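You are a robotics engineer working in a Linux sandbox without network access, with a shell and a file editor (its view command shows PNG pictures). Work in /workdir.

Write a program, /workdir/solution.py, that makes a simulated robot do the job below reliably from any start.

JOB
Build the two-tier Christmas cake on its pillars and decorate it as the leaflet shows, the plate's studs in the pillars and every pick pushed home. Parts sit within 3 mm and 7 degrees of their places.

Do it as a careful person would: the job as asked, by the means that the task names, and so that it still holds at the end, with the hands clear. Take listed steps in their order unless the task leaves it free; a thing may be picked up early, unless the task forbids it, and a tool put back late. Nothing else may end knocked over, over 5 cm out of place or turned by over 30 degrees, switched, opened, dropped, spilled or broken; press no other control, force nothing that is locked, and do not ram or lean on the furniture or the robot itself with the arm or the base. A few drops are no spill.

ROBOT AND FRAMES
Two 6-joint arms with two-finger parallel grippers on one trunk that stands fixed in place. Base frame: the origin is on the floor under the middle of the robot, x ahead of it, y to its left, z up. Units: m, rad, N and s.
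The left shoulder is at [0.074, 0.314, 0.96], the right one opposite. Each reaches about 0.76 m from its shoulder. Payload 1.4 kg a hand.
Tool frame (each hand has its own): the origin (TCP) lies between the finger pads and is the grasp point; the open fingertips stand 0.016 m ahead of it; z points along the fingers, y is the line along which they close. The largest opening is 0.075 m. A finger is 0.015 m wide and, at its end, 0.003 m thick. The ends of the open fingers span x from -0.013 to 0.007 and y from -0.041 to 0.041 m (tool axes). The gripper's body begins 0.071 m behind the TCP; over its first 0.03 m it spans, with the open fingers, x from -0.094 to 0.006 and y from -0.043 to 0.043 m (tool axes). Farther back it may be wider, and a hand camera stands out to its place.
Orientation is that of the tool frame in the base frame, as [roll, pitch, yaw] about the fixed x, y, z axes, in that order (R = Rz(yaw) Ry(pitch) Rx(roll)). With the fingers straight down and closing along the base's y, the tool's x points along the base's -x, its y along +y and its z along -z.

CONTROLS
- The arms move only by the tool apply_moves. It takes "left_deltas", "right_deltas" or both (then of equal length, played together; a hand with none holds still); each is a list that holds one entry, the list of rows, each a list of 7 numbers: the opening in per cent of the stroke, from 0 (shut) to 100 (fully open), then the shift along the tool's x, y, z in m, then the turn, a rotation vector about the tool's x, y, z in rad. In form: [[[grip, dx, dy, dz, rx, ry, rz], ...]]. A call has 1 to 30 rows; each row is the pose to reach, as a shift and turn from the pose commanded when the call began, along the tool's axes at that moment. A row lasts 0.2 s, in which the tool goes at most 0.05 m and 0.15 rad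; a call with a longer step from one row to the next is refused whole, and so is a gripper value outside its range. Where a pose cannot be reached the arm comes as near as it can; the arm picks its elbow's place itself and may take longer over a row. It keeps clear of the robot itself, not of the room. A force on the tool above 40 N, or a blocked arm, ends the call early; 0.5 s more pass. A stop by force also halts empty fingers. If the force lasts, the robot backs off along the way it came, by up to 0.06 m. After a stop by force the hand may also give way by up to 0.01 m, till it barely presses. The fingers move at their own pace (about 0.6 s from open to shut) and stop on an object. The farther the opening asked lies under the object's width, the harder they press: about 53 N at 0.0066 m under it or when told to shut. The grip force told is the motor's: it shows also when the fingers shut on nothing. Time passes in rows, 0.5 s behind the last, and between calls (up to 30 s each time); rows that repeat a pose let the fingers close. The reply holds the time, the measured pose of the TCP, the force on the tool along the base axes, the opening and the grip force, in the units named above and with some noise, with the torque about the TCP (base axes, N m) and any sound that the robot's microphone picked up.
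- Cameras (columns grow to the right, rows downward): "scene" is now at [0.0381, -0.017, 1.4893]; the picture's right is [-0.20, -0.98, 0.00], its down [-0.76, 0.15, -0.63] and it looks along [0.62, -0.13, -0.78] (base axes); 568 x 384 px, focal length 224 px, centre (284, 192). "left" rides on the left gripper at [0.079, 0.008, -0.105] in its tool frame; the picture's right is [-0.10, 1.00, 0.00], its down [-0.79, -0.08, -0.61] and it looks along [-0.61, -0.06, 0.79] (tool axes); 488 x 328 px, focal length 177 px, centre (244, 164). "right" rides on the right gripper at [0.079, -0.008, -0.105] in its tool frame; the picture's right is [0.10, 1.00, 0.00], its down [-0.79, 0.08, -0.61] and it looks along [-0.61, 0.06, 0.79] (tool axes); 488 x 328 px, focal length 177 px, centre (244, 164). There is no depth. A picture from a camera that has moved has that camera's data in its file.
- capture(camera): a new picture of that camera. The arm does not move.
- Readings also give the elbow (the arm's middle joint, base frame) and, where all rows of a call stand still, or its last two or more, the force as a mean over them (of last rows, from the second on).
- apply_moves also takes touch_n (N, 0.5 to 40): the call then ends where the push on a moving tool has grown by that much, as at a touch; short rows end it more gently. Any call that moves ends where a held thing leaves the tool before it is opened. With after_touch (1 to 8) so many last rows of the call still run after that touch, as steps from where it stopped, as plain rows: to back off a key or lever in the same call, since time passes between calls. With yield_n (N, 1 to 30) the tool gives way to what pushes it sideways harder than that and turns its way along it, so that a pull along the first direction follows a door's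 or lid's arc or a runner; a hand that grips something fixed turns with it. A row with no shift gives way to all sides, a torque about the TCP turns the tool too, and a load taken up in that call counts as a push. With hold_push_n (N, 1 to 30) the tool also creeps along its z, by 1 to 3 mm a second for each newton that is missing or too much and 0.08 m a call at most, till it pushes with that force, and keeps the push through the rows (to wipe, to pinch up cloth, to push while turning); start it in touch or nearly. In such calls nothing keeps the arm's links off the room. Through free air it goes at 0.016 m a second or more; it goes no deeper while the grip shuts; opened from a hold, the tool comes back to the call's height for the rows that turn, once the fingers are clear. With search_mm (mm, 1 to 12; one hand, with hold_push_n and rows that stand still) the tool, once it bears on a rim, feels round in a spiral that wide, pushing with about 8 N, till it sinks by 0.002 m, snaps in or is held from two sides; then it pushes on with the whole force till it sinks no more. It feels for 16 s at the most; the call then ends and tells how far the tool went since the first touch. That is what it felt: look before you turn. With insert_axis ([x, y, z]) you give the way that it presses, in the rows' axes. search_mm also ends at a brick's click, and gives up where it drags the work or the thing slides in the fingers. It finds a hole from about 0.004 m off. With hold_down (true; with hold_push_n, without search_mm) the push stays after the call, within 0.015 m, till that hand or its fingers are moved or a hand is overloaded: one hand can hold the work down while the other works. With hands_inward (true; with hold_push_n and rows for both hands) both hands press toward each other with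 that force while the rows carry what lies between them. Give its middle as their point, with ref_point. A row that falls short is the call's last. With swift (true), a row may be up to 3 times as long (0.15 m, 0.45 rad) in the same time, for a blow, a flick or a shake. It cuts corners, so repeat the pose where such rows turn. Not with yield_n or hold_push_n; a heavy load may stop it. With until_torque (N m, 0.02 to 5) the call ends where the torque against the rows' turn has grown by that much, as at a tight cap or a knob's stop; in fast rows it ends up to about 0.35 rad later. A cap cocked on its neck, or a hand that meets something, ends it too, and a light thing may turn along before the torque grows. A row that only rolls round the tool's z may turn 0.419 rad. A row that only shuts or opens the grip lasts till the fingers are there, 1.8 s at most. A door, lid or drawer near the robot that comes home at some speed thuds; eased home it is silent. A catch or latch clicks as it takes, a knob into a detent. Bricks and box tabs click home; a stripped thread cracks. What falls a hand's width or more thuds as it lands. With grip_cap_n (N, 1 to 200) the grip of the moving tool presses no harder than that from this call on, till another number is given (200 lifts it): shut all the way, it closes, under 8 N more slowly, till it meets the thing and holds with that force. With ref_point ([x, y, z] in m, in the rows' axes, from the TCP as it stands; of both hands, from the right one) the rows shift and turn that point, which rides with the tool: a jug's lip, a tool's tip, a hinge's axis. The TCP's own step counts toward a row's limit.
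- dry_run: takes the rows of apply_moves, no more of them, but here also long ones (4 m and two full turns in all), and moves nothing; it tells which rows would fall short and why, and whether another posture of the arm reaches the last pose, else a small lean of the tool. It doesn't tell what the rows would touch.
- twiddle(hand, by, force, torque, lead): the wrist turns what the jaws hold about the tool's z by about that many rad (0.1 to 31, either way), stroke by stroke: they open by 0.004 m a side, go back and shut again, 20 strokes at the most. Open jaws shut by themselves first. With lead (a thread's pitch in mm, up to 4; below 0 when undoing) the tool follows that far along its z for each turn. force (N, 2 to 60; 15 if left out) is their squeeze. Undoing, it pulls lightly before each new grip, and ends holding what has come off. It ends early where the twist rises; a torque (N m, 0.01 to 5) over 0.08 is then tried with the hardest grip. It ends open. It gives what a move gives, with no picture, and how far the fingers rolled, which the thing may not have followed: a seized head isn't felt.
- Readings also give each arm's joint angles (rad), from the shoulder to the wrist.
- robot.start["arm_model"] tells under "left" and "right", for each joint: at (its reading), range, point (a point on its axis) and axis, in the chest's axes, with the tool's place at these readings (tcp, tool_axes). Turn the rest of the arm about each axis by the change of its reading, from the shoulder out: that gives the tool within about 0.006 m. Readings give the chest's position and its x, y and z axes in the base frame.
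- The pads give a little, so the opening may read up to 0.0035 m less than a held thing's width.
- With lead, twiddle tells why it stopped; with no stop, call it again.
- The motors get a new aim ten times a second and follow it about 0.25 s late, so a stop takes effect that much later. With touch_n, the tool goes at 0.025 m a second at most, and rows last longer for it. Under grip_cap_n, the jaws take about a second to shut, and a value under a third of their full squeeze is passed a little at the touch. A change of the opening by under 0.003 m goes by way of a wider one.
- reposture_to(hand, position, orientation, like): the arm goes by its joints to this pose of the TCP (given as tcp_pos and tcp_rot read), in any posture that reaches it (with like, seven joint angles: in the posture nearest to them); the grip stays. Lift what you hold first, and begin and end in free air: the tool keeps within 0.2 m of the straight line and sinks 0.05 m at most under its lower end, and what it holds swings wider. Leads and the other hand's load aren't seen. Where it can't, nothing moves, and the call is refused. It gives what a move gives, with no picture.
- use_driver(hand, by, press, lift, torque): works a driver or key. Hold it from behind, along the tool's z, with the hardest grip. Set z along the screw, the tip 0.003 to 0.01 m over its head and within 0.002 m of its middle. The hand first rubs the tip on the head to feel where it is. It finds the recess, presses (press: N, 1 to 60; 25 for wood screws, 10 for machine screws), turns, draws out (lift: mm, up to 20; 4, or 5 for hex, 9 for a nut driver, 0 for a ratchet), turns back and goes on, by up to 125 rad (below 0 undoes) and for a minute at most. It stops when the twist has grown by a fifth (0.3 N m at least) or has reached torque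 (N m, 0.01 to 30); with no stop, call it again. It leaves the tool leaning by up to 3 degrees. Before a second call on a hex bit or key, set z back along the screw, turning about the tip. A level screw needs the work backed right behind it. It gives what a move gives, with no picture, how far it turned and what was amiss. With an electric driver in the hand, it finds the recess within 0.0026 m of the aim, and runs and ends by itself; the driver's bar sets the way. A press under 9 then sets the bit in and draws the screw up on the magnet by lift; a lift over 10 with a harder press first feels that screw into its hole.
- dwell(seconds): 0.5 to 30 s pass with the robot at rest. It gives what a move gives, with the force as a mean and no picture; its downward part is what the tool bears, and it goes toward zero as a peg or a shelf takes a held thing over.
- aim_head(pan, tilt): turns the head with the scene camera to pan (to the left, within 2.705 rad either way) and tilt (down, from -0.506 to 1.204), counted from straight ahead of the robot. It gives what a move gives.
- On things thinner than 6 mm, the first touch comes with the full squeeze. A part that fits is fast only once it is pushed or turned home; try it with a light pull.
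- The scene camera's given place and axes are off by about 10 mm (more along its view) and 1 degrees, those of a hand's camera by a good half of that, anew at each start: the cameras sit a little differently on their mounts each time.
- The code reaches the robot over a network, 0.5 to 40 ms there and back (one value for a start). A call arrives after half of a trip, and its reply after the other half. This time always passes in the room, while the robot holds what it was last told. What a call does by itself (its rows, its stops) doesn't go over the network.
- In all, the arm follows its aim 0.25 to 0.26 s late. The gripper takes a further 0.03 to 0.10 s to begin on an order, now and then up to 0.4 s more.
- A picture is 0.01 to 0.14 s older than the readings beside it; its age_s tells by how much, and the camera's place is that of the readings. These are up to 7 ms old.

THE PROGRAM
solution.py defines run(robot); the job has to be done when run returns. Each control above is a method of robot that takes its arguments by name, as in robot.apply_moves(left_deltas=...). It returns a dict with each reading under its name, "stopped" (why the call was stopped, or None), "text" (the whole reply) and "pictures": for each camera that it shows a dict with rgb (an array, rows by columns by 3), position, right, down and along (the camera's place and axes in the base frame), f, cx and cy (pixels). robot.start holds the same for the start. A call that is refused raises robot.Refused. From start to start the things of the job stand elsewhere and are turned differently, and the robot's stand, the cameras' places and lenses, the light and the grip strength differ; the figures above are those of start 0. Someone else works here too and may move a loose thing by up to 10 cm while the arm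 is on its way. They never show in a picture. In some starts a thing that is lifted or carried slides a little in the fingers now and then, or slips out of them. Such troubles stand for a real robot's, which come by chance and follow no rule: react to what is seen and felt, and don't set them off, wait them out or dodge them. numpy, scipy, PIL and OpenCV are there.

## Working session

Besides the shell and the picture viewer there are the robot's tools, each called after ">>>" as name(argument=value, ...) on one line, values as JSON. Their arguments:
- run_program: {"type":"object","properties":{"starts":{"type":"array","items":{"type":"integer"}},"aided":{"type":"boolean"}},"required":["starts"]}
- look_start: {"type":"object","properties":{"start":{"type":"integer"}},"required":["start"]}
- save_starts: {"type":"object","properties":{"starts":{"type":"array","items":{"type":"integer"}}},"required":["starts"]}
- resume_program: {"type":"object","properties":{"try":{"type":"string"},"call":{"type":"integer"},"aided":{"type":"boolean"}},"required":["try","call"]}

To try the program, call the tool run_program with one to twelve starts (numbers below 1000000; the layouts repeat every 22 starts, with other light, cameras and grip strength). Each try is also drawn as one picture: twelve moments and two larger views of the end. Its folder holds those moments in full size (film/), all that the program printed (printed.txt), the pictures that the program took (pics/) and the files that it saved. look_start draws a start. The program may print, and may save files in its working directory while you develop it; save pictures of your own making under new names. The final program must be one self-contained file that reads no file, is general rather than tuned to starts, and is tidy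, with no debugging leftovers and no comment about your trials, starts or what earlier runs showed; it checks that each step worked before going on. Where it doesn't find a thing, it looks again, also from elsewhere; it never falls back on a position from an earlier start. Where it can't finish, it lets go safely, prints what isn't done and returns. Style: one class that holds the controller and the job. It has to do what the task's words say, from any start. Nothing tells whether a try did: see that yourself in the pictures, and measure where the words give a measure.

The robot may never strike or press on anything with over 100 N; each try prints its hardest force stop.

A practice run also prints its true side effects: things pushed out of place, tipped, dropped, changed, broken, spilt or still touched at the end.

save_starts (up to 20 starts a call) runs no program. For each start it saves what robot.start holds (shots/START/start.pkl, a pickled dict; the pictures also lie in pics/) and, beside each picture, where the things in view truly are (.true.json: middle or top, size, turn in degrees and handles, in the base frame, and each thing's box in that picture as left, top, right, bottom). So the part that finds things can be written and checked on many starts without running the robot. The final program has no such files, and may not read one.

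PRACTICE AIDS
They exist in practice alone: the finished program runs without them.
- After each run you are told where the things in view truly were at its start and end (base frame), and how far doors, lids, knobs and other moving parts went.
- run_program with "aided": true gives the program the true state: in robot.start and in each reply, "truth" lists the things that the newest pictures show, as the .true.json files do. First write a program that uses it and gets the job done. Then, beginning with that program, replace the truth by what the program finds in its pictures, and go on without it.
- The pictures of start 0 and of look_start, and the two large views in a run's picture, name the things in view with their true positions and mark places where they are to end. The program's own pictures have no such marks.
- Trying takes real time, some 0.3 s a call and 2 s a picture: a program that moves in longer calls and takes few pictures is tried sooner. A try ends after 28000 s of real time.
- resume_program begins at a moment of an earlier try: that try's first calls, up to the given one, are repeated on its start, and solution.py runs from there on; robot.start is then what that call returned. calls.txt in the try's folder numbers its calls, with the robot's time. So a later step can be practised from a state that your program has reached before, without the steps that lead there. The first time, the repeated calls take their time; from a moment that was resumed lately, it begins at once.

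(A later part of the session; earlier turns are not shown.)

```bash
cd /workdir && cat src/h_small.py dev/harness.py /tmp/t7.py
```

```text
    # ------------------------------------------------------------ the small cake, which is too wide for one hand

    @staticmethod
    def clasp(hand, stance, gap=0.0):
        """A hand's pose with both fingertips against the small cake's side.

        A stance is the small cake's place, the yaw of the pair of hands and their tilt.
        """
        side = SIDE[hand]
        axes, chord = hand_axes(-side * 77 * DEG, stance[4]), 0.887 * np.sqrt(0.05 ** 2 - CLASP ** 2 / 4)
        tips = polar(chord, side * 103 * DEG, CLASP_HEIGHT) + [0, side * gap, 0]
        return upright(stance[:3], stance[3]) @ pose(tips - axes @ FINGERTIPS, axes)

    def burden(self, stances, cost=0.0, most=np.inf, gap=-0.003):
        """Adds to cost what it takes both hands to hold the small cake at these stances, until it passes most."""
        for stance, hand in product(stances, HANDS):
            if cost < most:
                cost += self.hardship(hand, [self.clasp(hand, stance, gap)], CLASP, ["small cake", "table"], 0.02, 0.02)
        return cost

    def plan_lift(self):
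        """The stance at a place on the table from which the small cake can be lifted."""
        here = self.world("small cake")[:3, 3]
        places = [(here, -0.5)]
        for x, y in product((0.07, 0.09, 0.11), np.arange(-0.32, -0.1, 0.03)):
            point = np.array([self.table_edge + x, y, TABLE_Z])
            way = np.linspace(here, point, 12)[2:] + 0.012 * UP
            if self.gap(way, ("small cake", "table", *HANDS), 0.09) > 0.07:
                places.append((point, 0.3 * length(point - here)))
        best = Record(cost=np.inf)
        for (point, cost), yaw in product(places, np.arange(-21, 10, 3) * DEG):
            stance = np.r_[point, yaw, CLASP_TILT]
            cost = self.burden([stance + LIFT, stance + LIFT + 0.06 * RISE, stance], cost + 2 * yaw ** 2, best.cost)
            cost = self.burden([stance, stance + 0.06 * RISE], cost, best.cost, 0.025)
            best = min(best, Record(stance=stance, cost=cost), key=lambda option: option.cost)
        if best.cost == np.inf:
            raise Trouble("the hands cannot get round the small cake")
        self.say('lift cost', best.cost * 100)
        return best.stance

    def plan_carry(self, start):
        """Stances for the small cake's way from start: just off the table, high beside the plate, and over the peg."""
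        peg, low = place(self.world("plate"), (PEG_TOP * MM + CARRIED) * UP), start + LIFT
        ends = [np.r_[peg, yaw * DEG, tilt * DEG] for yaw, tilt in product(range(-12, 19, 3), (78, 75, 72, 69))]
        end = min(ends, key=lambda end: self.burden([end, end - 0.04 * RISE], 3 * abs(end[4] - low[4]) + end[3] ** 2))
        best = Record(cost=np.inf)
        for inward, across, higher, swing in product((0, 0.03, 0.06), np.arange(0, 0.25, 0.04), (0, 0.04), (0, -0.12, 0.12)):
            high = np.r_[low[:2] + (-inward, across), end[2] + higher, low[3] + swing, low[4]]
            way = np.vstack([np.linspace(high, end, 9), np.linspace(high, low, 8, False)[1:]])
            cost = 3 * (length((high - low)[:3]) + length((end - high)[:3])) + 3 * swing ** 2
            room = self.gap(np.vstack([part_skin("small cake") + stance[:3] for stance in way]), ("small cake", "table", *HANDS))
            cost = self.burden(way, cost if room > 0.015 else np.inf, best.cost)
            best = min(best, Record(high=high, cost=cost), key=lambda option: option.cost)
        if best.cost == np.inf:
            raise Trouble("the hands cannot take the small cake to its place")
        self.say('carry cost', best.cost * 100, self.burden([end, end - 0.04 * RISE]) * 100)
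        return low, best.high, end

    def drag(self, goal):
        """Hooks the right hand's fingers behind the small cake and draws it over the table."""
        name, hand, arm = "small cake", "right", self.arms["right"]

        def hook(point, out, up, tilt):
            x, y, _ = self.world(name)[:3, 3] - goal
            yaw = np.arctan2(y, x)
            axes = hand_axes(yaw, tilt)
            return pose(point + polar(0.0415 + out, yaw, 0.059 + up) - axes @ [0.007, 0, -0.012], axes)

        def steepest(point, up):
            for tilt in np.arange(10, 72, 3) * DEG:
                if self.joints_for(hand, hook(point, 0.008, up, tilt), 0.012) is not None:
                    return tilt
            raise Trouble("the small cake is out of reach")

        start = self.world(name)[:3, 3]
        tilt = steepest(start, 0.035)
        self.set_grip(hand, 0.05)
        self.travel(hand, hook(start, -0.04, 0.07, tilt))
        self.see([name], hand)
        start = self.world(name)[:3, 3]
        self.slide(hand, hook(start, 0.008, 0.035, tilt))
        self.slide(hand, hook(start, 0.006, 0, tilt))
        for point in np.linspace(start, goal, int(length(goal - start) / 0.07) + 2)[1:]:
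            arm.push = 2 * (goal - start) / length(goal - start) - 2 * ramp(tilt, 35 * DEG, 55 * DEG) * UP
            tilt = max(steepest(point, 0), tilt - 15 * DEG)
            self.say('lag', tilt / DEG, self.slide(hand, hook(point, 0, 0, tilt), learn=0) * 1e3, self.reading['right_force'])
        arm.push = np.zeros(3)
        self.slide(hand, hook(goal, 0.012, 0.005, tilt))
        self.slide(hand, hook(goal, 0.012, 0.07, tilt))
        self.reset(name, None, pose(goal), spread((12, 12, 0.2), 0.05))
        self.watch(hand, goal)
        self.see([name], hand)
        self.tell('dragged', goal * 1e3, self.truth_of(name))

    def carry(self, stance, gap=0.0, squeeze=0.0, weight=0.0):
        """Moves both hands together to a stance."""
        goals = {hand: self.clasp(hand, stance, gap) for hand in HANDS}
        count = max(len(between(self.world(hand), goal)) for hand, goal in goals.items())
        paths, tips = {}, pose(FINGERTIPS)
        for hand, goal in goals.items():
            self.arms[hand].push = rotation(stance[3] * UP) @ [0, -SIDE[hand] * squeeze, weight / 2]
            way = between(self.world(hand) @ tips, goal @ tips, count=count)
            paths[hand] = self.track(hand, [step @ inverse(tips) for step in way])
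        self.follow(paths, 0.0 if squeeze else 0.7)
        self.say('carry', stance[:3] * 1e3, gap * 1e3, squeeze, 'span', self.span() * 1e3, *[((goals[h] - self.world(h))[:3, 3] * 1e3, self.reading[h + '_force']) for h in HANDS])

    def span(self):
        return length(place(self.world("left") - self.world("right"), FINGERTIPS))

    def cradle(self):
        """The frame midway between the fingertips of both hands, with y along the line that joins them."""
        left, right = self.world("left"), self.world("right")
        across = place(left - right, FINGERTIPS) / self.span()
        up = np.cross((left - right)[:3, 1], across)
        up /= length(up)
        return pose(place(left + right, FINGERTIPS) / 2, np.c_[np.cross(across, up), across, up])

    def fetch(self):
        """Brings the small cake to where both hands can lift it."""
        for _ in range(3):
            stance = self.plan_lift()
            self.tell('plan', stance * [1e3, 1e3, 1e3, 57.3, 57.3], self.reading['time'])
            if length(stance[:3] - self.world("small cake")[:3, 3]) < MM:
                return stance
            self.drag(stance[:3])
        raise Trouble("the small cake does not come within reach")

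    def see_held(self):
        """Looks at the small cake between the hands; tells how far it has sunk in them."""
        name = "small cake"
        self.things[name].T = inverse(self.world("right")) @ self.cradle() @ self.cradled
        self.loosen(name, spread(2, (2, 2, 0)))
        self.see([name], *HANDS)
        self.cradled = inverse(self.cradle()) @ self.world(name)
        self.say('held', (self.world('small cake') - self.world('plate'))[:3, 3] * 1e3, rotation_vector(self.world('small cake')) / DEG, to_twist(self.cradled) * [1e3, 1e3, 1e3, 57, 57, 57], 'span', self.span() * 1e3, self.truth_of('small cake'), self.reading['time'])
        return -self.cradled[2, 3] - CLASP_HEIGHT

    def over_peg(self):
        """How far the mouth of the small cake's hole is beside the peg and over its top, in mm."""
        x, y, z = (inverse(self.world("plate")) @ self.cradle() @ self.cradled)[:3, 3] / MM
        return np.hypot(x, y), z - PEG_TOP

    def steer(self, height, step):
        """Brings the small cake level and to a height over the peg by small steps, which keep the squeeze."""
        peg, first = place(self.world("plate"), PEG_TOP * MM * UP), self.over_peg()[1]
        marks = np.linspace(first, height, int(abs(first - height) / step) + 3)
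        for mark, next_mark in zip(marks, [*marks[1:], height]):
            cake = self.cradle() @ self.cradled
            miss = np.clip(peg + mark * MM * UP - cake[:3, 3], -4 * MM, 4 * MM)
            shift = (next_mark - mark) * MM * UP + miss * (0.5, 0.4, 0.3)
            roll, pitch = -0.15 * cake[2, 1] * SPAN / 2 * UP, 0.15 * cake[2, 0] * self.cradle()[:3, 1]
            self.command({hand: [pose(cake[:3, 3] + share * (shift + SIDE[hand] * roll), share * pitch)
                                 @ shifted(arm.command, -cake[:3, 3]) for share in (0.3, 0.7, 1)]
                          for hand, arm in self.arms.items()})
            self.say('  steer', mark, miss * 1e3, rotation_vector(cake) / DEG, 'span', self.span() * 1e3, *[self.reading[h + '_force'] for h in HANDS])

    def thread(self):
        """Sets the mouth of the small cake's hole on the peg."""
        for _ in range(4):
            for height in (9, 5, 5, 5):
                self.steer(height, 2)
                self.see_held()
                if self.over_peg()[0] < 1.8 and height == 5:
                    break
            for _ in range(2):
                self.steer(-5, 1.5)
                self.see_held()
                beside, over = self.over_peg()
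                if over < -3 and beside < 3.5:
                    return
        raise Trouble("the small cake does not find the peg")

    def let_go(self, stance, *whereabouts):
        """Eases the hands apart. The hole under the small cake only takes the peg once the squeeze is off."""
        for _ in range(6):
            across = self.cradle()[:3, 1]
            self.command({hand: [shifted(arm.command, k * MM * (2 * SIDE[hand] * across - UP)) for k in range(1, 5)]
                          for hand, arm in self.arms.items()})
            self.say('let go', self.span() * 1e3, *[self.reading[h + '_force'] for h in HANDS])
            if self.span() > 0.095:
                break
        vars(self.things["small cake"]).update(solids=MODELS["small cake"], error=MODEL_ERROR)
        self.reset("small cake", *whereabouts)
        self.carry(stance, 0.02)

    def embrace(self, start):
        """Brings the fingertips of both hands against the small cake and squeezes."""
        name = "small cake"
        for hand in HANDS[::-1]:
            self.set_grip(hand, CLASP)
            self.travel(hand, self.clasp(hand, start + 0.06 * RISE, 0.025), False)
            self.see([name], hand)
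            start[:3] = self.world(name)[:3, 3]
        self.carry(start, 0.02)
        self.see([name], *HANDS)
        start[:3] = self.world(name)[:3, 3]
        self.carry(start, 0.012)
        self.carry(start, 0, SQUEEZE)
        self.reset(name, "right", inverse(self.world("right")) @ upright(start[:3], start[3]), spread(4, (3, 3, 0.5)))
        vars(self.things[name]).update(vars(SQUEEZED))
        self.cradled = pose((0.0092, 0, -CLASP_HEIGHT))

    def stack(self):
        """Takes the small cake between the fingertips of both hands and sets it on the plate."""
        name, seat = "small cake", pose(PLATE_TOP * MM * UP)
        start = self.fetch()
        stances = self.plan_carry(start)
        self.tell('high', *[stance * [1e3, 1e3, 1e3, 57.3, 57.3] for stance in stances])
        self.embrace(start)
        passed, sunk = [], 0.0
        try:
            for stance, most in zip(stances, (0.009, 0.015, 0.03)):
                passed.append(stance)
                self.carry(stance + sunk * RISE, 0, SQUEEZE, WEIGHT)
                sunk = max(self.see_held(), 0)
                if sunk > most:
                    raise Trouble("the small cake slides in the hands")
            self.thread()
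        except Trouble as trouble:
            self.tell('TROUBLE in hands', trouble, self.span() * 1e3)
            for stance in [*passed[::-1], start]:
                if self.span() < 0.06:
                    break
                self.carry(stance + (sunk + 0.005 * (stance is not start)) * RISE, 0, SQUEEZE, WEIGHT)
            self.let_go(stance + sunk * RISE, None, pose(start[:3]), spread((15, 15, 0.2), 0.05))
            raise
        self.let_go(stance - (CARRIED + 0.01) * RISE, "plate", seat, spread(3, 3))
        self.see([name], *HANDS)
        self.tell('released', to_twist(inverse(seat) @ self.things[name].T) * [1e3, 1e3, 1e3, 57, 57, 57], self.truth_of(name))
        self.confirm(name, "plate", seat)
import os, pickle, time
np.set_printoptions(precision=1, suppress=True, linewidth=200, formatter={'float': lambda x: '%.1f' % x})
TRUE = {'large fruit cake': 'cake', 'separator plate': 'plate', 'small fruit cake': 'small cake', 'pillar block': 'block',
        'cake pillar': 'pillar', 'holly pick': 'holly', 'sugar fir tree': 'tree', 'snowflake topper': 'snowflake'}


class Spy:
    def __init__(s, robot): s.r = robot; s.start = robot.start; s.Refused = robot.Refused; s.calls = 0; s.truth = robot.start.get('truth'); s.log = []
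    def __getattr__(s, n):
        def call(**k):
            s.calls += 1
            r = getattr(s.r, n)(**k)
            if 'truth' in r: s.truth = r['truth']
            if r.get('stopped'): open('log.txt', 'a').write('c%d == STOPPED %s\n' % (s.calls, r['stopped']))
            t = r.get('text', '')
            for l in t.splitlines():
                if 'reach' in l or 'short' in l: open('log.txt', 'a').write('c%d == REACH %s\n' % (s.calls, l[:200]))
            if n == 'reposture_to': open('log.txt', 'a').write('c%d == reposture\n' % s.calls)
            for w in ('sound', 'click', 'thud', 'hear'):
                if w in t:
                    open('log.txt', 'a').write('c%d == SOUND %s\n' % (s.calls, [l for l in t.splitlines() if w in l])); break
            s.log.append((n, k, r))
            return r
        return call


def draw(b, view, fits={}, k=3):
    im = cv2.resize((255 * (view.image / 255) ** .8)[..., ::-1].astype('u1'), None, fx=k, fy=k, interpolation=cv2.INTER_CUBIC)
    C = inverse(b.world(view.camera))
    for name, t in b.things.items():
        if not t.solids: continue
        others = [(x.solids, C @ b.world(o)) for o, x in b.things.items() if o != name and x.solids]
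        l = outline(view, t.solids, C @ b.world(name), others)
        for u in pixels(view, place(C @ b.world(name), l.points)): cv2.circle(im, tuple(((u + .5) * k).astype(int)), 1, (255, 0, 0), -1)
    return im[::-1, ::-1] if view.camera != 'scene camera' else im


class Dev(CakeBuilder):
    verbose = False
    def __init__(s, robot):
        s.shots = 0; s.notes = ''; s.states = []
        super().__init__(Spy(robot))
    def make_view(s, camera, picture):
        s.view = super().make_view(camera, picture); return s.view
    def fit(s, view, name):
        r = super().fit(view, name)
        if r is not None: s.notes += ' %s:%d/%.2f/%.1f' % (name.replace(' ', ''), r.count, r.support, r.surprise)
        return r
    def observe(s, view, name, support):
        r = super().observe(view, name, support)
        if r is False: s.notes += '!'
        return r
    def picture(s, c):
        v = super().picture(c); v.raw = s.robot.log[-1][2]['pictures'][c]; v.truth = s.robot.truth; v.call = s.robot.calls; s.robot.log = []
        return v
    def record(s, view):
        if not hasattr(view, 'raw') or hasattr(view, 'done'): return
        s.flush(); view.done = True; s.pending = view
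        s.states.append((pickle.dumps(({n: (t.parent, t.T, t.rows) for n, t in s.things.items()}, s.covariance, s.arms)), view.camera[:-7], view.raw, view.truth))
    def take_in(s, view):
        s.record(view); return super().take_in(view)
    def locate(s, view, name):
        s.record(view); return super().locate(view, name)
    def flush(s):
        if getattr(s, 'pending', None) is None: return
        open('fits.txt', 'a').write('#%d c%d %s%s\n' % (s.shots, s.pending.call, s.pending.camera[:-7], s.notes))
        s.shots += 1; s.pending = None; s.notes = ''
    def look(s, *cameras):
        r = super().look(*cameras); s.flush(); return r
    def truth_of(s, name):
        T = s.world(name); c = [t for t in s.robot.truth or [] if name.startswith(TRUE.get(t['name'], '?'))]
        if not c: return 'unseen'
        t = min(c, key=lambda t: length(np.array(t['centre']) - T[:3, 3]))
        P = np.vstack([x.points for x in s.things[name].solids]); mid = (P.max(0) + P.min(0)) / 2
        return 'true %s tilt %s yaw %s | est %s lean %.1f yaw %.0f' % (t['centre'], t['tilt'], t['yaw'], ' '.join('%.4f' % v for v in place(T, mid)), lean_of(T) / DEG, yaw_of(T) / DEG)
    def felt(s, h):
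        a = s.arms[h]; return (s.solve(h, a.command, a.joints)[0] - a.joints) * 1e3
    def save(s): pickle.dump(s.states, open('states.pkl', 'wb'))
    def say(s, *a): open('log.txt', 'a').write('#%d c%d ' % (s.shots, s.robot.calls) + ' '.join('%.1f' % x if isinstance(x, float) else str(x) for x in a) + '\n')
    def tell(s, *a): s.say('==', *a)
    def checkpoint(s, tag):
        s.flush(); d = {k: v for k, v in vars(s).items() if k not in ('robot', 'states', 'view', 'pending')}
        pickle.dump((s.robot.calls, d), open('ck_%s.pkl' % tag, 'wb')); s.say('checkpoint', tag)


def resumed(robot, blob):
    import base64, zlib
    calls, d = pickle.loads(zlib.decompress(base64.b85decode(blob)))
    b = Dev.__new__(Dev); vars(b).update(d); b.robot = Spy(robot); b.robot.calls = calls; b.states = []; b.shots = 0
    for n, t in b.things.items():
        if kind_of(n) in MODELS: t.solids = MODELS[kind_of(n)]
        t.error = MODEL_ERROR
    b.take_reading(robot.start)
    return b
def run(robot):
    b = Dev(robot)
    try:
        b.build()
    except Trouble as e:
        b.tell('GAVE UP', e, b.reading['time'])
    finally:
        b.flush(); b.save()
```

```bash
cd /workdir && cat src/i_rescue.py; cat /tmp/t9.py
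```

```text
    # ------------------------------------------------------------ finding a part that has gone astray

    def weigh(self, view, name):
        """Adds to a view how much each pixel speaks for each solid of a part, unless another thing accounts for it."""
        view.from_world, solids = inverse(self.world(view.camera)), MODELS[kind_of(name)]
        scene = [(thing.solids, view.from_world @ self.world(other)) for other, thing in self.things.items() if other != name]
        height, width = view.image.shape[:2]
        view.depth, shown = (column.reshape(height, width)
                             for column in cast(rays(view, np.mgrid[:width, :height].T.reshape(-1, 2)), scene))
        evidence = {}
        for colour in {body.colour for body in solids}:
            alike = WHITES if colour in WHITES else (colour,)
            known = cv2.dilate(np.isin(shown, alike).astype("u1"), np.ones((5, 5)))
            evidence[colour] = likeness(alike[0], view.image) * (1 - 0.65 * known) - 0.35
        view.evidence = np.stack([np.zeros((height, width)), *(evidence[body.colour] for body in solids)])
        return view

    def strays(self, view, near):
        """Where over the table a weighed view shows patches of its part's main colour, in order of distance from near."""
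        count, labels, sizes, centres = cv2.connectedComponentsWithStats((view.evidence[-1] > 0.05).astype("u1"))
        points = []
        for label in range(1, count):
            depth = np.median(view.depth[labels == label]) - 0.012
            if np.isfinite(depth) and 30 < sizes[label, -1] * (depth / MM / view.focal) ** 2 < 4000:
                points.append(place(inverse(view.from_world), depth * rays(view, centres[[label]])[0]))
        points = [point for point in points if self.table_edge - 0.02 < point[0] < 0.78 and abs(point[1]) < 0.6]
        return sorted(points, key=lambda point: length(point - near))

    def glance(self, camera, name):
        view = self.picture(camera)
        self.take_in(view)
        return self.weigh(view, name)

    def peer(self, name, point, swings=(40, 25, 10)):
        """A weighed view down at point, with a free line of sight; the scene camera's if no hand has one."""
        for hand in sorted(HANDS, key=lambda hand: -SIDE[hand] * point[1]):
            for T in self.vantages(hand, point, (20, 10, 32, 0), swings):
                if self.gap(np.linspace(point, place(T, self.things[hand + " camera"].T[:3, 3]), 20)[2:], [hand]) > 8 * MM:
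                    self.travel(hand, T)
                    return self.glance(hand, name)
        return self.glance("scene", name)

    def try_out(self, view, name, guesses, sigmas):
        """Takes a lost part in at the best of the guesses (parent and pose) if the view bears that out."""
        thing, last = self.things[name], self.world(name)

        def support(guess):
            self.reset(name, *guess, sigmas)
            return (self.fit(view, name) or Record(support=0)).support

        thing.solids = MODELS[kind_of(name)]
        self.reset(name, *max(guesses, key=support), sigmas)
        found = self.observe(view, name, 0.55)
        self.tell('tried', name, found, self.truth_of(name))
        if not found:
            thing.solids = ()
            self.reset(name, None, last, sigmas)
        return found

    def recognise(self, name, views, point, parent):
        """Whether two views show a part near point, however it is turned."""
        T = views[-1].from_world @ search_pose(views, MODELS[kind_of(name)], point)
        found = self.try_out(views[-1], name, [(views[-1].camera, T)], spread(2, 6))
        self.attach(name, parent)
        return found

    def find_in_hand(self, name, hand):
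        self.travel(hand, pose((0.45, 0.12 * SIDE[hand], 1.02), hand_axes(0, 45 * DEG)))
        point = place(self.world(hand), 0.01 * UP)
        self.watch(OTHER[hand], point, [self.world(hand)])
        return self.recognise(name, [self.glance(camera, name) for camera in (OTHER[hand], hand)], point, hand)

    def find_in_hole(self, name, last):
        """Looks into the nearest free hole, where the part may have stayed."""
        holes = [("block", np.array(hole[:3]) * MM) for hole in BLOCK_HOLES.values()]
        holes += [("cake", hole * MM) for hole in (CENTRE_HOLE, *HOLLY_HOLES, *PILLAR_SEATS)]
        holes += [("small cake", SMALL_TOP * MM * UP)]
        carrier, hole = min(holes, key=lambda hole: length(place(self.world(hole[0]), hole[1]) - last))
        point = place(self.world(carrier), hole + 0.005 * UP)
        if length((point - last)[:2]) > 0.06 or self.gap(point[None], [carrier]) < 2 * MM:
            return False
        guesses = [(carrier, upright(hole, yaw * DEG)) for yaw in range(0, 180, 15)]
        return self.try_out(self.peer(name, point), name, guesses, spread((1, 1, 4), (3, 3, 8)))

    def find_fallen(self, name, last):
        """Scans the table from the head, then from where the part was last and from behind what may hide it."""
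        cake, block = (self.world(thing)[:3, 3] for thing in ("cake", "block"))
        hidden = [last, cake + (0.13, 0.06, 0.01), block + (0.12, 0, 0.01), block + (0, 0.15, 0.01), cake + (0.1, -0.13, 0.01)]
        tried = []
        for spot in (None, *hidden):
            view = self.glance("scene", name) if spot is None else self.peer(name, spot)
            for point in self.strays(view, last)[:3]:
                if all(length(point - old) > 0.02 for old in tried):
                    tried.append(point)
                    first = self.peer(name, point)
                    near = [stray for stray in self.strays(first, point) if length(stray - point) < 0.06]
                    self.say('stray', point * 1e3, [p * 1e3 for p in near])
                    if near and self.recognise(name, [first, self.peer(name, near[0], (-40, -25, -10))], near[0], None):
                        return True
        return False

    def recover(self, name):
        """Finds a part anew, be it in a hand, in a hole or anywhere on the table."""
        holder = self.things[name].parent
        self.things[name].solids = ()
        if holder in HANDS:
            if self.find_in_hand(name, holder):
                return
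            self.put_down(holder)
        last = self.world(name)[:3, 3]
        self.attach(name, None)
        if not (self.find_in_hole(name, last) or self.find_fallen(name, last)):
            raise Trouble(f"the {name} cannot be found")

    # ------------------------------------------------------------ getting a proper grip on it

    def leeway(self, hand, axes, point):
        """About how far the wrist stays from its limits, in rad, for many orientations of the hand at a point."""
        base, shoulder = self.arms[hand].points[:2]
        x, z = axes[..., 0], axes[..., 2]
        wrist = point - 0.166 * z - 0.044 * x - (*base[:2], shoulder[2])
        radius = length(wrist[:, :2])
        ahead = wrist * [1, 1, 0] / radius[:, None]
        pitch, yaw = np.arctan2(z[:, 2], (z * ahead).sum(1)), np.arcsin(np.cross(ahead, z)[:, 2])
        roll = np.arccos(np.clip(np.sin(pitch) * (x * ahead).sum(1) - np.cos(pitch) * x[:, 2], -1, 1))
        far, high = radius - 0.02 - 0.074 * np.cos(pitch), wrist[:, 2] - 0.074 * np.sin(pitch)
        stretch = np.hypot(far, high) / 0.516
        forearm = np.arctan2(high, far) - np.arccos(np.minimum(stretch, 1)) - 0.24
        return np.min([1.53 - abs(yaw), 1.53 - abs(forearm - pitch), 2.06 - roll, 5 * (1 - stretch)], axis=0)

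    def seatings(self, name, hand, carrier, seat):
        """What it costs a hand to put a part into a seat, for each tilt of the fingers at which it can."""
        kind = KINDS[kind_of(name)]
        plans = {tilt: self.plan([hold(name, hand, kind, next(grasps(kind, tilt)))], carrier, seat) for tilt in TILTS}
        return {tilt: plan.cost for tilt, plan in plans.items() if plan}

    def plan_pick_up(self, name, givers):
        """The best way to pick up a fallen part: by its pin and with one of the givers, else just to lay it elsewhere."""
        pinch, kind, T, options = PINCHES[kind_of(name)], KINDS[kind_of(name)], self.world(name), []
        bodies = [body for body in MODELS[kind_of(name)] if body.middle[2] > 0]
        ways = [(kind, grasp, 4.0) for tilt in range(-120, 121, 10) for grasp in grasps(kind, tilt)]
        for tilt, turn, deep in product(range(80, 281, 10), range(0, 360, 15), (11, 14)):
            axes = hand_axes(turn * DEG, tilt * DEG)
            ways.append((pinch, pose((pinch.point - axes @ (1.5, 0, deep)) * MM, axes), 0.1 * (deep - 11) + 0.002 * tilt))
        for hand, (grip, grasp, cost) in product(HANDS, ways):
            askew, (_, sideways, upward, _) = self.askew(hand, T @ grasp), (T @ grasp)[2]
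            if upward < -0.1 and askew < 115 * DEG:
                cost += 0.3 * (askew ** 2 + sideways ** 2) + 3 * (grip is pinch and hand not in givers)
                options.append(Record(name=name, hand=hand, kind=grip, grasp=grasp, away=-UP, cost=cost))

        def hardships(option):
            fouls = option.kind is pinch and distance_to(bodies, place(option.grasp, hand_skin(4)), 0.01) < 2.5 * MM
            yield np.inf if fouls else 0.0
            yield self.access(option, T, 35)

        best = cheapest(options, hardships)
        if not best:
            raise Trouble(f"no hand can get at the {name}")
        return best

    def plan_hand_over(self, name, seatings):
        """How the free hand can take a held part at one of the tilts that suit its seat, and where it is offered."""
        giver, held, kind = self.things[name].parent, self.things[name].T, KINDS[kind_of(name)]
        taker, turns, options = OTHER[giver], Rotation.random(8000, random_state=0).as_matrix(), []
        meetings = []
        for count, height in enumerate((0.22, 0.28, 0.34)):
            point = np.array([0.5, self.world("cake")[1, 3], TABLE_Z + height])
            leeway = self.leeway(giver, turns, point)
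            meetings.append((point, turns[leeway > 0.1], leeway[leeway > 0.1], 0.1 * count))
        for tilt in seatings:
            for grasp in grasps(kind, tilt):
                points = [place(held @ grasp @ pose(back * away_from(grasp)), hand_skin(kind.opening)) for back in (0, 0.04)]
                room = distance_to(hand_solids(20), np.vstack(points), 0.01)
                for point, axes, leeway, cost in meetings if room > 3 * MM else ():
                    both = np.minimum(leeway, self.leeway(taker, axes @ (held @ grasp)[:3, :3], point + axes @ (held @ grasp)[:3, 3]))
                    for index in np.argsort(-both)[:4]:
                        options.append(hold(name, taker, kind, grasp, cost + seatings[tilt] - 40 * room - 2 * both[index]))
                        options[-1].offer = pose(point, axes[index])

        def hardships(option):
            yield self.hardship(giver, [option.offer, option.offer @ pose(-0.05 * UP)], 0.02, [name], 0.03, 0.02)
            poses = [option.offer @ held @ option.grasp @ pose(back * option.away) for back in (0, 0.07)]
            yield self.hardship(taker, poses, kind.opening * MM, [name], 0.03, 0.02)

        return cheapest(options, hardships)

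    def regrasp(self, name, carrier, seat):
        """Picks up a fallen part and passes it to the other hand, or else lays it where it is easier to get at."""
        seatings = {hand: self.seatings(name, hand, carrier, seat) for hand in HANDS}
        if self.things[name].parent is None:
            plan = self.plan_pick_up(name, [hand for hand in HANDS if seatings[OTHER[hand]]])
            self.tell('pick up', plan.hand, 180 - lean_of(plan.grasp) / DEG, 'cost', plan.cost * 100, self.reading['time'])
            self.lift(plan, self.take(plan))
        giver = self.things[name].parent
        plan = self.plan_hand_over(name, seatings[OTHER[giver]])
        if not plan:
            self.put_down(giver)
            raise Trouble(f"the {name} cannot be passed on as it was held")
        self.tell('hand over', 180 - lean_of(plan.grasp) / DEG, 'cost', plan.cost * 100, self.reading['time'])
        self.park(plan.hand)
        self.travel(giver, plan.offer)
        self.slacken(giver, 1)
        cameras = self.take(plan)
        self.set_grip(giver, self.arms[giver].opening + 0.016)
        self.withdraw(giver, -0.05 * UP)
        self.slacken(plan.hand, 2)
        self.see([name], *cameras)

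    def put_down(self, hand):
        """Lays a hand's load on a free spot of the table, if possible within reach of both hands."""
        self.park(hand)
        here = self.world(hand)
        drop = place(here, self.hand_points(hand))[:, 2].min() - TABLE_Z - 0.005
        for y, x, side in product(np.arange(0.04, 0.55, 0.03), (0.08, 0.12, 0.18), (SIDE[hand], -SIDE[hand])):
            point = np.array([self.table_edge + x, side * y, here[2, 3] - drop])
            turn = self.outward(hand, point) - self.outward(hand, here[:3, 3])
            T = pose(point, rotation(turn * UP) @ here[:3, :3])
            if self.joints_for(hand, T) is not None and self.room(hand, T, ["table", *HANDS]) > 0.03:
                self.travel(hand, T)
                return self.release(hand, None)
        raise Trouble("there is no free spot on the table")
def run(robot):
    b = Dev(robot)
    rnd = np.random.default_rng(int(robot.start['left_tcp_pos'][0] * 1e6 + robot.start['right_tcp_pos'][1] * 1e4) % 100000)
    drops = []
    try:
        b.furnish(); b.persist(b.size_up)
        seen = []
        for kind, hole in (('tree', CENTRE_HOLE), ('holly', HOLLY_HOLES[0]), ('holly', HOLLY_HOLES[1]), ('holly', HOLLY_HOLES[2]), ('pillar', PILLAR_SEATS[1]), ('snowflake', CENTRE_HOLE)):
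            try:
                names = [n for n in b.things if kind_of(n) == kind and b.things[n].parent == 'block']
                plan = b.plan(names, 'cake', pose(hole * MM)); h, n = plan.hand, plan.name
                cams = b.take(plan); b.lift(plan, cams)
                plan = b.plan([n], 'cake', pose(hole * MM))
                path = b.route(h, b.over_hole(plan, 20), HANDS)
                if min(b.apart(h, b.hand_at(h, j), b.world(OTHER[h])) for j in path) < 0.04: b.park(OTHER[h])
                k = int(rnd.uniform(0.15, 0.9) * len(path))
                b.follow({h: path[:k]})
                at = b.world(n)[:3, 3]
                b.set_grip(h, 0.06); b.arms[h].load = None
                b.reset(n, None, pose((5, 0, 0)), spread(1, 1))
                b.take_reading(b.robot.dwell(seconds=3))
                for hand in HANDS: b.park(hand)
                first = len(b.states)
                b.look('scene')
                c = [t for t in b.robot.truth if TRUE.get(t['name']) == kind and t['tilt'] > 3 and all(length(np.array(t['centre']) - s) > 0.006 for s in seen)]
                if not c:
                    b.tell('DROP', n, at * 1e3, 'not seen'); continue
                t = min(c, key=lambda t: length(np.array(t['centre']) - at)); p = np.array(t['centre']); seen.append(p)
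                b.tell('DROP', n, at * 1e3, '->', p * 1e3, 'tilt', t['tilt'], 'yaw', t['yaw'], 'size', t['size'])
                if p[2] > 0.7:
                    near = 'left' if p[1] > -0.05 else 'right'
                    b.watch(near, p, tilts=(5, 15, 30, 45)); b.look(near)
                    b.watch(OTHER[near], p, [b.world(near)]); b.look(OTHER[near])
                drops.append(dict(name=n, at=at, truth=t, states=list(range(first, len(b.states)))))
            except Trouble as e:
                b.tell('TROUBLE', e)
                b.back_off()
                if b.lost: b.reset(b.lost, None, pose((5, 0, 0)), spread(1, 1)); b.lost = None
                for hand, arm in b.arms.items():
                    if arm.load:
                        b.set_grip(hand, 0.06); b.reset(arm.load, None, pose((5, 0, 0)), spread(1, 1)); arm.load = None
    except Trouble as e:
        b.tell('GAVE UP', e, b.reading['time'])
    finally:
        b.flush(); b.save(); pickle.dump(drops, open('drops.pkl', 'wb'))
```

```bash
cd /workdir && cat src/d_filter.py
```

```text
class Trouble(Exception):
    """A step did not go as it should."""


class CakeBuilder:
    """The estimate of the scene, the control of the arms and the job."""

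    def __init__(self, robot):
        self.robot = robot
        self.things, self.seated = {}, {}
        self.lost = self.cradled = self.table_edge = None
        self.covariance = np.zeros((0, 0))
        self.arms = {hand: self.make_arm(hand) for hand in HANDS}
        self.add("head", None, pose(), np.zeros(6))
        self.add("scene camera", "head", pose(), spread((8, 8, 12), 1.0))
        for hand, arm in self.arms.items():
            self.add(hand + " arm", None, pose(), np.r_[JOINT_ERROR, JOINT_PLAY])
            self.things[hand + " arm"].hand = hand
            self.add(hand, hand + " arm", pose((-MM, 0, -4 * MM)), spread(2.5, 0.3))
            self.add(hand + " camera", hand, arm.mount, spread((4, 4, 6.5), 0.45))
        self.take_reading(robot.start)

    # ------------------------------------------------------------ arms

    def make_arm(self, hand):
        start = self.robot.start
        model, chest = start["arm_model"][hand], pose(start["chest position"], np.transpose(start["chest axes"]))
        axes = np.array(model["axis"])[JOINTS] @ chest[:3, :3].T
        tool = pose(model["tcp"], Rotation.from_matrix(np.transpose(model["tool_axes"])).as_matrix())
        read = self.read_pose(start, hand)
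        return Record(home=np.array(model["at"])[JOINTS], limits=np.array(model["range"])[JOINTS], tool=chest @ tool,
                      points=place(chest, np.array(model["point"])[JOINTS]), axes=axes / length(axes)[:, None],
                      mount=inverse(read) @ self.camera_pose(start["pictures"][hand]), command=read, grip=100.0,
                      joints=np.array(start[hand + "_joint angles"])[JOINTS], errors=np.zeros(12), opening=None,
                      bias=np.zeros(6), sense=np.zeros(6), push=np.zeros(3), load=None)

    @staticmethod
    def read_pose(reply, hand):
        return pose(reply[hand + "_tcp_pos"], Rotation.from_euler("xyz", reply[hand + "_tcp_rot"]).as_matrix())

    @staticmethod
    def camera_pose(picture):
        axes = np.c_[picture["right"], picture["down"], picture["along"]]
        return pose(picture["position"], Rotation.from_matrix(axes).as_matrix())

    def chain(self, hand, joints):
        """The tool's pose at these joint angles, and each joint's point and axis."""
        arm, T, points, axes = self.arms[hand], np.eye(4), [], []
        for point, axis, angle in zip(arm.points, arm.axes, joints - arm.home):
            points.append(place(T, point))
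            axes.append(T[:3, :3] @ axis)
            R = rotation(axis * angle)
            T = T @ pose(point - R @ point, R)
        return T @ arm.tool, np.array(points), np.array(axes)

    def solve(self, hand, goal, joints, error=0.0):
        """Joint angles near the given ones that, off by error, bring the tool to goal, and the distance left."""
        limits = self.arms[hand].limits
        for _ in range(40):
            T, points, axes = self.chain(hand, joints + error)
            miss = np.r_[goal[:3, 3] - T[:3, 3], 0.3 * rotation_vector(goal @ inverse(T))]
            if length(miss) < 1e-5:
                break
            slopes = np.vstack([np.cross(axes, T[:3, 3] - points).T, 0.3 * axes.T])
            step = np.linalg.solve(slopes.T @ slopes + 1e-5 * np.eye(6), slopes.T @ miss)
            joints = np.clip(joints + step * min(1, 0.4 / abs(step).max()), *limits.T)
        return joints, length(miss)

    def joint_error(self, hand):
        return self.arms[hand].errors.reshape(2, 6).sum(0)

    def true_chain(self, hand):
        return self.chain(hand, self.arms[hand].joints + self.joint_error(hand))

    def take_reading(self, reply):
        self.reading = reply
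        for hand, arm in self.arms.items():
            joints = np.array(reply[hand + "_joint angles"])[JOINTS]
            self.note_joints(hand, (joints + self.solve(hand, self.read_pose(reply, hand), joints)[0]) / 2)
            if reply[hand + "_opening"] != arm.opening:
                arm.opening = reply[hand + "_opening"]
                self.things[hand].solids = hand_solids(round(arm.opening / MM, 1))

    def note_joints(self, hand, joints):
        """Follows the arm's readings; the play in a joint is drawn anew as far as that joint has moved."""
        arm = self.arms[hand]
        kept = np.exp(-np.maximum(abs(joints - arm.joints) - 0.001, 0) / 0.02)
        arm.joints = joints
        arm.errors[6:] *= kept
        rows = self.things[hand + " arm"].rows[6:]
        self.covariance[rows] *= kept[:, None]
        self.covariance[:, rows] *= kept
        self.covariance[rows, rows] += (1 - kept ** 2) * JOINT_PLAY ** 2

    # ------------------------------------------------------------ the filter

    def add(self, name, parent, T, sigmas, solids=()):
        rows = len(self.covariance) + np.arange(len(sigmas))
        self.covariance = np.pad(self.covariance, (0, len(sigmas)))
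        self.things[name] = Record(rows=rows, solids=solids, hand=None, error=MODEL_ERROR)
        self.reset(name, parent, T, sigmas)

    def reset(self, name, parent, T, sigmas):
        """Forgets what was known of a thing and takes it to be at T on parent."""
        thing = self.things[name]
        thing.parent, thing.T = parent, T
        self.covariance[thing.rows] = self.covariance[:, thing.rows] = 0
        self.loosen(name, sigmas)

    def loosen(self, name, sigmas, frame=None):
        """Grows less sure of a thing's pose; sigmas go by its own axes or by those of another frame."""
        rows = self.things[name].rows
        root = np.diag(sigmas) if frame is None else adjoint(inverse(self.world(name)) @ frame) * sigmas
        self.covariance[np.ix_(rows, rows)] += root @ root.T

    def world(self, name):
        if name is None:
            return np.eye(4)
        thing = self.things[name]
        return self.true_chain(thing.hand)[0] if thing.hand else self.world(thing.parent) @ thing.T

    def sensitivity(self, name):
        """How a thing's twist in the base frame depends on the filter's state."""
        if name is None:
            return np.zeros((6, len(self.covariance)))
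        thing = self.things[name]
        slopes = self.sensitivity(thing.parent)
        if thing.hand:
            _, points, axes = self.true_chain(thing.hand)
            slopes[:, thing.rows] = np.tile(np.vstack([np.cross(points, axes).T, axes.T]), 2)
        else:
            slopes[:, thing.rows] = adjoint(self.world(name))
        return slopes

    def relative(self, name, other):
        """How a thing's twist against another, in its own frame, depends on the filter's state."""
        return adjoint(inverse(self.world(name))) @ (self.sensitivity(name) - self.sensitivity(other))

    def attach(self, name, parent):
        """From now on the thing moves with parent."""
        thing = self.things[name]
        change = np.eye(len(self.covariance))
        change[thing.rows] = self.relative(name, parent)
        self.covariance = change @ self.covariance @ change.T
        thing.parent, thing.T = parent, inverse(self.world(parent)) @ self.world(name)

    def doubt(self, name, other):
        """The covariance of a thing's twist against another.

        The outline of a small thing says little about its distance or its lean, as any flaw of its model mimics them.
        """
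        slopes, thing = self.relative(name, other), self.things[name]
        sight = (inverse(self.world(name)) @ self.world(other))[:3, 3]
        vague = np.block([[np.outer(sight, sight), np.zeros((3, 3))], [np.zeros((3, 3)), np.eye(3)]])
        flaw = VAGUE.get(kind_of(name), 0) if other.endswith("camera") else 0
        return slopes @ self.covariance @ slopes.T + np.diag(thing.error ** 2) + flaw ** 2 * vague

    def correct(self, name, other, information, pull):
        """Takes in a measurement of a thing's twist against another, given in information form."""
        before = self.doubt(name, other)
        after = np.linalg.inv(np.linalg.inv(before) + information)
        gain = self.covariance @ self.relative(name, other).T @ np.linalg.inv(before)
        self.covariance -= gain @ (before - after) @ gain.T
        self.covariance = (self.covariance + self.covariance.T) / 2
        step = gain @ after @ pull
        for thing in self.things.values():
            if thing.hand:
                self.arms[thing.hand].errors += step[thing.rows]
            else:
                thing.T = thing.T @ from_twist(step[thing.rows])

    def constrain(self, name, other, T, sigmas):
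        """Takes in that a thing lies at T on another."""
        twist = to_twist(inverse(self.world(name)) @ self.world(other) @ T)
        self.correct(name, other, np.diag(sigmas ** -2.0), twist / sigmas ** 2)

    def family(self, name):
        """A thing and all that it carries."""
        return [name] + [kin for other, thing in self.things.items() if thing.parent == name for kin in self.family(other)]

    # ------------------------------------------------------------ seeing

    def picture(self, camera):
        return self.make_view(camera, self.robot.capture(camera=camera)["pictures"][camera])

    def make_view(self, camera, picture):
        T = self.camera_pose(picture)
        if camera == "scene":
            self.things["head"].T = T
        else:
            arm = self.arms[camera]
            self.note_joints(camera, self.solve(camera, T @ inverse(arm.mount), arm.joints)[0])
        return Record(camera=camera + " camera", image=picture["rgb"].astype("f4"), focal=picture["f"],
                      centre=np.array([picture["cx"], picture["cy"]]) - 0.5)

    def fit(self, view, name):
        """Fits a thing's outline about its expected pose; None if it should not show in this view."""
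        to_camera = inverse(self.world(view.camera))
        others = [(thing.solids, to_camera @ self.world(other)) for other, thing in self.things.items()
                  if other != name and thing.solids]
        return fit_outline(view, self.things[name].solids, to_camera @ self.world(name), others,
                           self.doubt(name, view.camera))

    def observe(self, view, name, support):
        """True if the thing was found and taken in, False if it is missing, None if it cannot be told."""
        result = self.fit(view, name)
        if result is None:
            return None
        if result.support < support or result.surprise > 7:
            return False
        self.correct(name, view.camera, result.information, result.pull)
        return True

    def search(self, view, name, guesses, reach):
        """Looks for a standing thing within reach of the guessed poses and takes it in if it is there."""
        thing, to_camera, kin = self.things[name], inverse(self.world(view.camera)), self.family(name)
        carried = [(self.things[other].solids, inverse(self.world(name)) @ self.world(other)) for other in kin[1:]]
        marks = [body for body in thing.solids if body.colour in ("hole", "dot")]
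        saved = self.covariance.copy(), thing.T

        def ranked(solids, guesses, reach):
            rows = []
            for T in guesses:
                pieces = [(bodies, to_camera @ T @ own) for bodies, own in [(solids, np.eye(4)), *carried]]
                rating, shift = scan(view, pieces, to_camera[:3, :2], reach)
                rows.append((rating, shifted(T, [*shift, 0])))
            return sorted(rows, key=lambda row: -row[0])

        def tried(T):
            self.reset(name, None, T, spread((6, 6, 0.2), (0.05, 0.05, 5)))
            return self.fit(view, name) or Record(support=0)

        free = [row for row in ranked(thing.solids, guesses, reach)
                if self.gap(place(row[1], [0.01 * UP]), (*kin, "table")) > 0.03]
        if not free:
            return False
        T = max(free[:4], key=lambda row: row[0] + tried(row[1]).support)[1]
        result = tried(T)
        if result.support and len(marks) > 1:
            turns = [T @ from_twist(result.twist) @ pose(turn=turn * DEG * UP) for turn in range(-60, 60, 3)]
            result = tried(upright(T[:3, 3], yaw_of(ranked(marks, turns, 1.5 * MM)[0][1])))
        if result.support < 0.6:
            self.covariance, thing.T = saved
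            return False
        self.loosen(name, spread((50, 50, 0), (0, 0, 10)))
        self.correct(name, view.camera, result.information, result.pull)
        return True

    def align(self, view):
        """Brings a camera roughly into line with all that stands before it, taken as one body."""
        to_camera = inverse(self.world(view.camera))
        roots = [name for name in STANDING if self.things[name].parent is None]
        nearest = min(roots, key=lambda name: length((to_camera @ self.world(name))[:3, 3] - (0, 0, 0.2)))
        solids = [moved(body, inverse(self.world(nearest)) @ self.world(name))
                  for root in roots for name in self.family(root) for body in self.things[name].solids]
        others = [(self.things[name].solids, to_camera @ self.world(name)) for hand in HANDS for name in self.family(hand)]
        result = fit_outline(view, solids, to_camera @ self.world(nearest), others, 1.5 * self.doubt(nearest, view.camera))
        self.notes += ' ALL:%d/%.2f/%.1f' % (result.count, result.support, result.surprise) if result else ''
        if result and result.support > 0.4:
            self.correct(nearest, view.camera, result.information / 60, result.pull / 60)

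    def take_in(self, view):
        """Fits all things to a picture, the clear ones first; tells for those in view whether they were found."""
        hand, found = view.camera.split()[0], {}
        if hand in HANDS and self.arms[hand].opening > 0.01:
            self.observe(view, hand, 0.6)
        self.align(view)
        names = [*STANDING, *([OTHER[hand]] if hand in HANDS else []), *BLOCK_HOLES]
        for support in (0.7, 0.5):
            found.update({name: self.observe(view, name, support) for name in names})
            names = [name for name in names if found[name] is False]
        return found

    def reconsider(self, name, views):
        """Tries whether all views agree on a thing some way off its expected pose; if not, nothing changes."""
        covariance, poses = self.covariance.copy(), [thing.T for thing in self.things.values()]
        errors = [arm.errors.copy() for arm in self.arms.values()]
        self.loosen(name, spread(3.5, 4))
        if all(self.observe(view, name, 0.6) for view in views):
            return True
        self.covariance = covariance
        for thing, T in zip(self.things.values(), poses):
            thing.T = T
        for arm, old in zip(self.arms.values(), errors):
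            arm.errors = old
        return False

    def look(self, *cameras):
        """Takes a picture with each camera; tells which things were found in any of them."""
        views = [self.picture(camera) for camera in cameras]
        results = [self.take_in(view) for view in views]
        found = {name for result in results for name in result if result[name]}
        for name in filter(None, (arm.load for arm in self.arms.values())):
            if any(result[name] is False for result in results) and self.reconsider(name, views):
                found.add(name)
        return found
```

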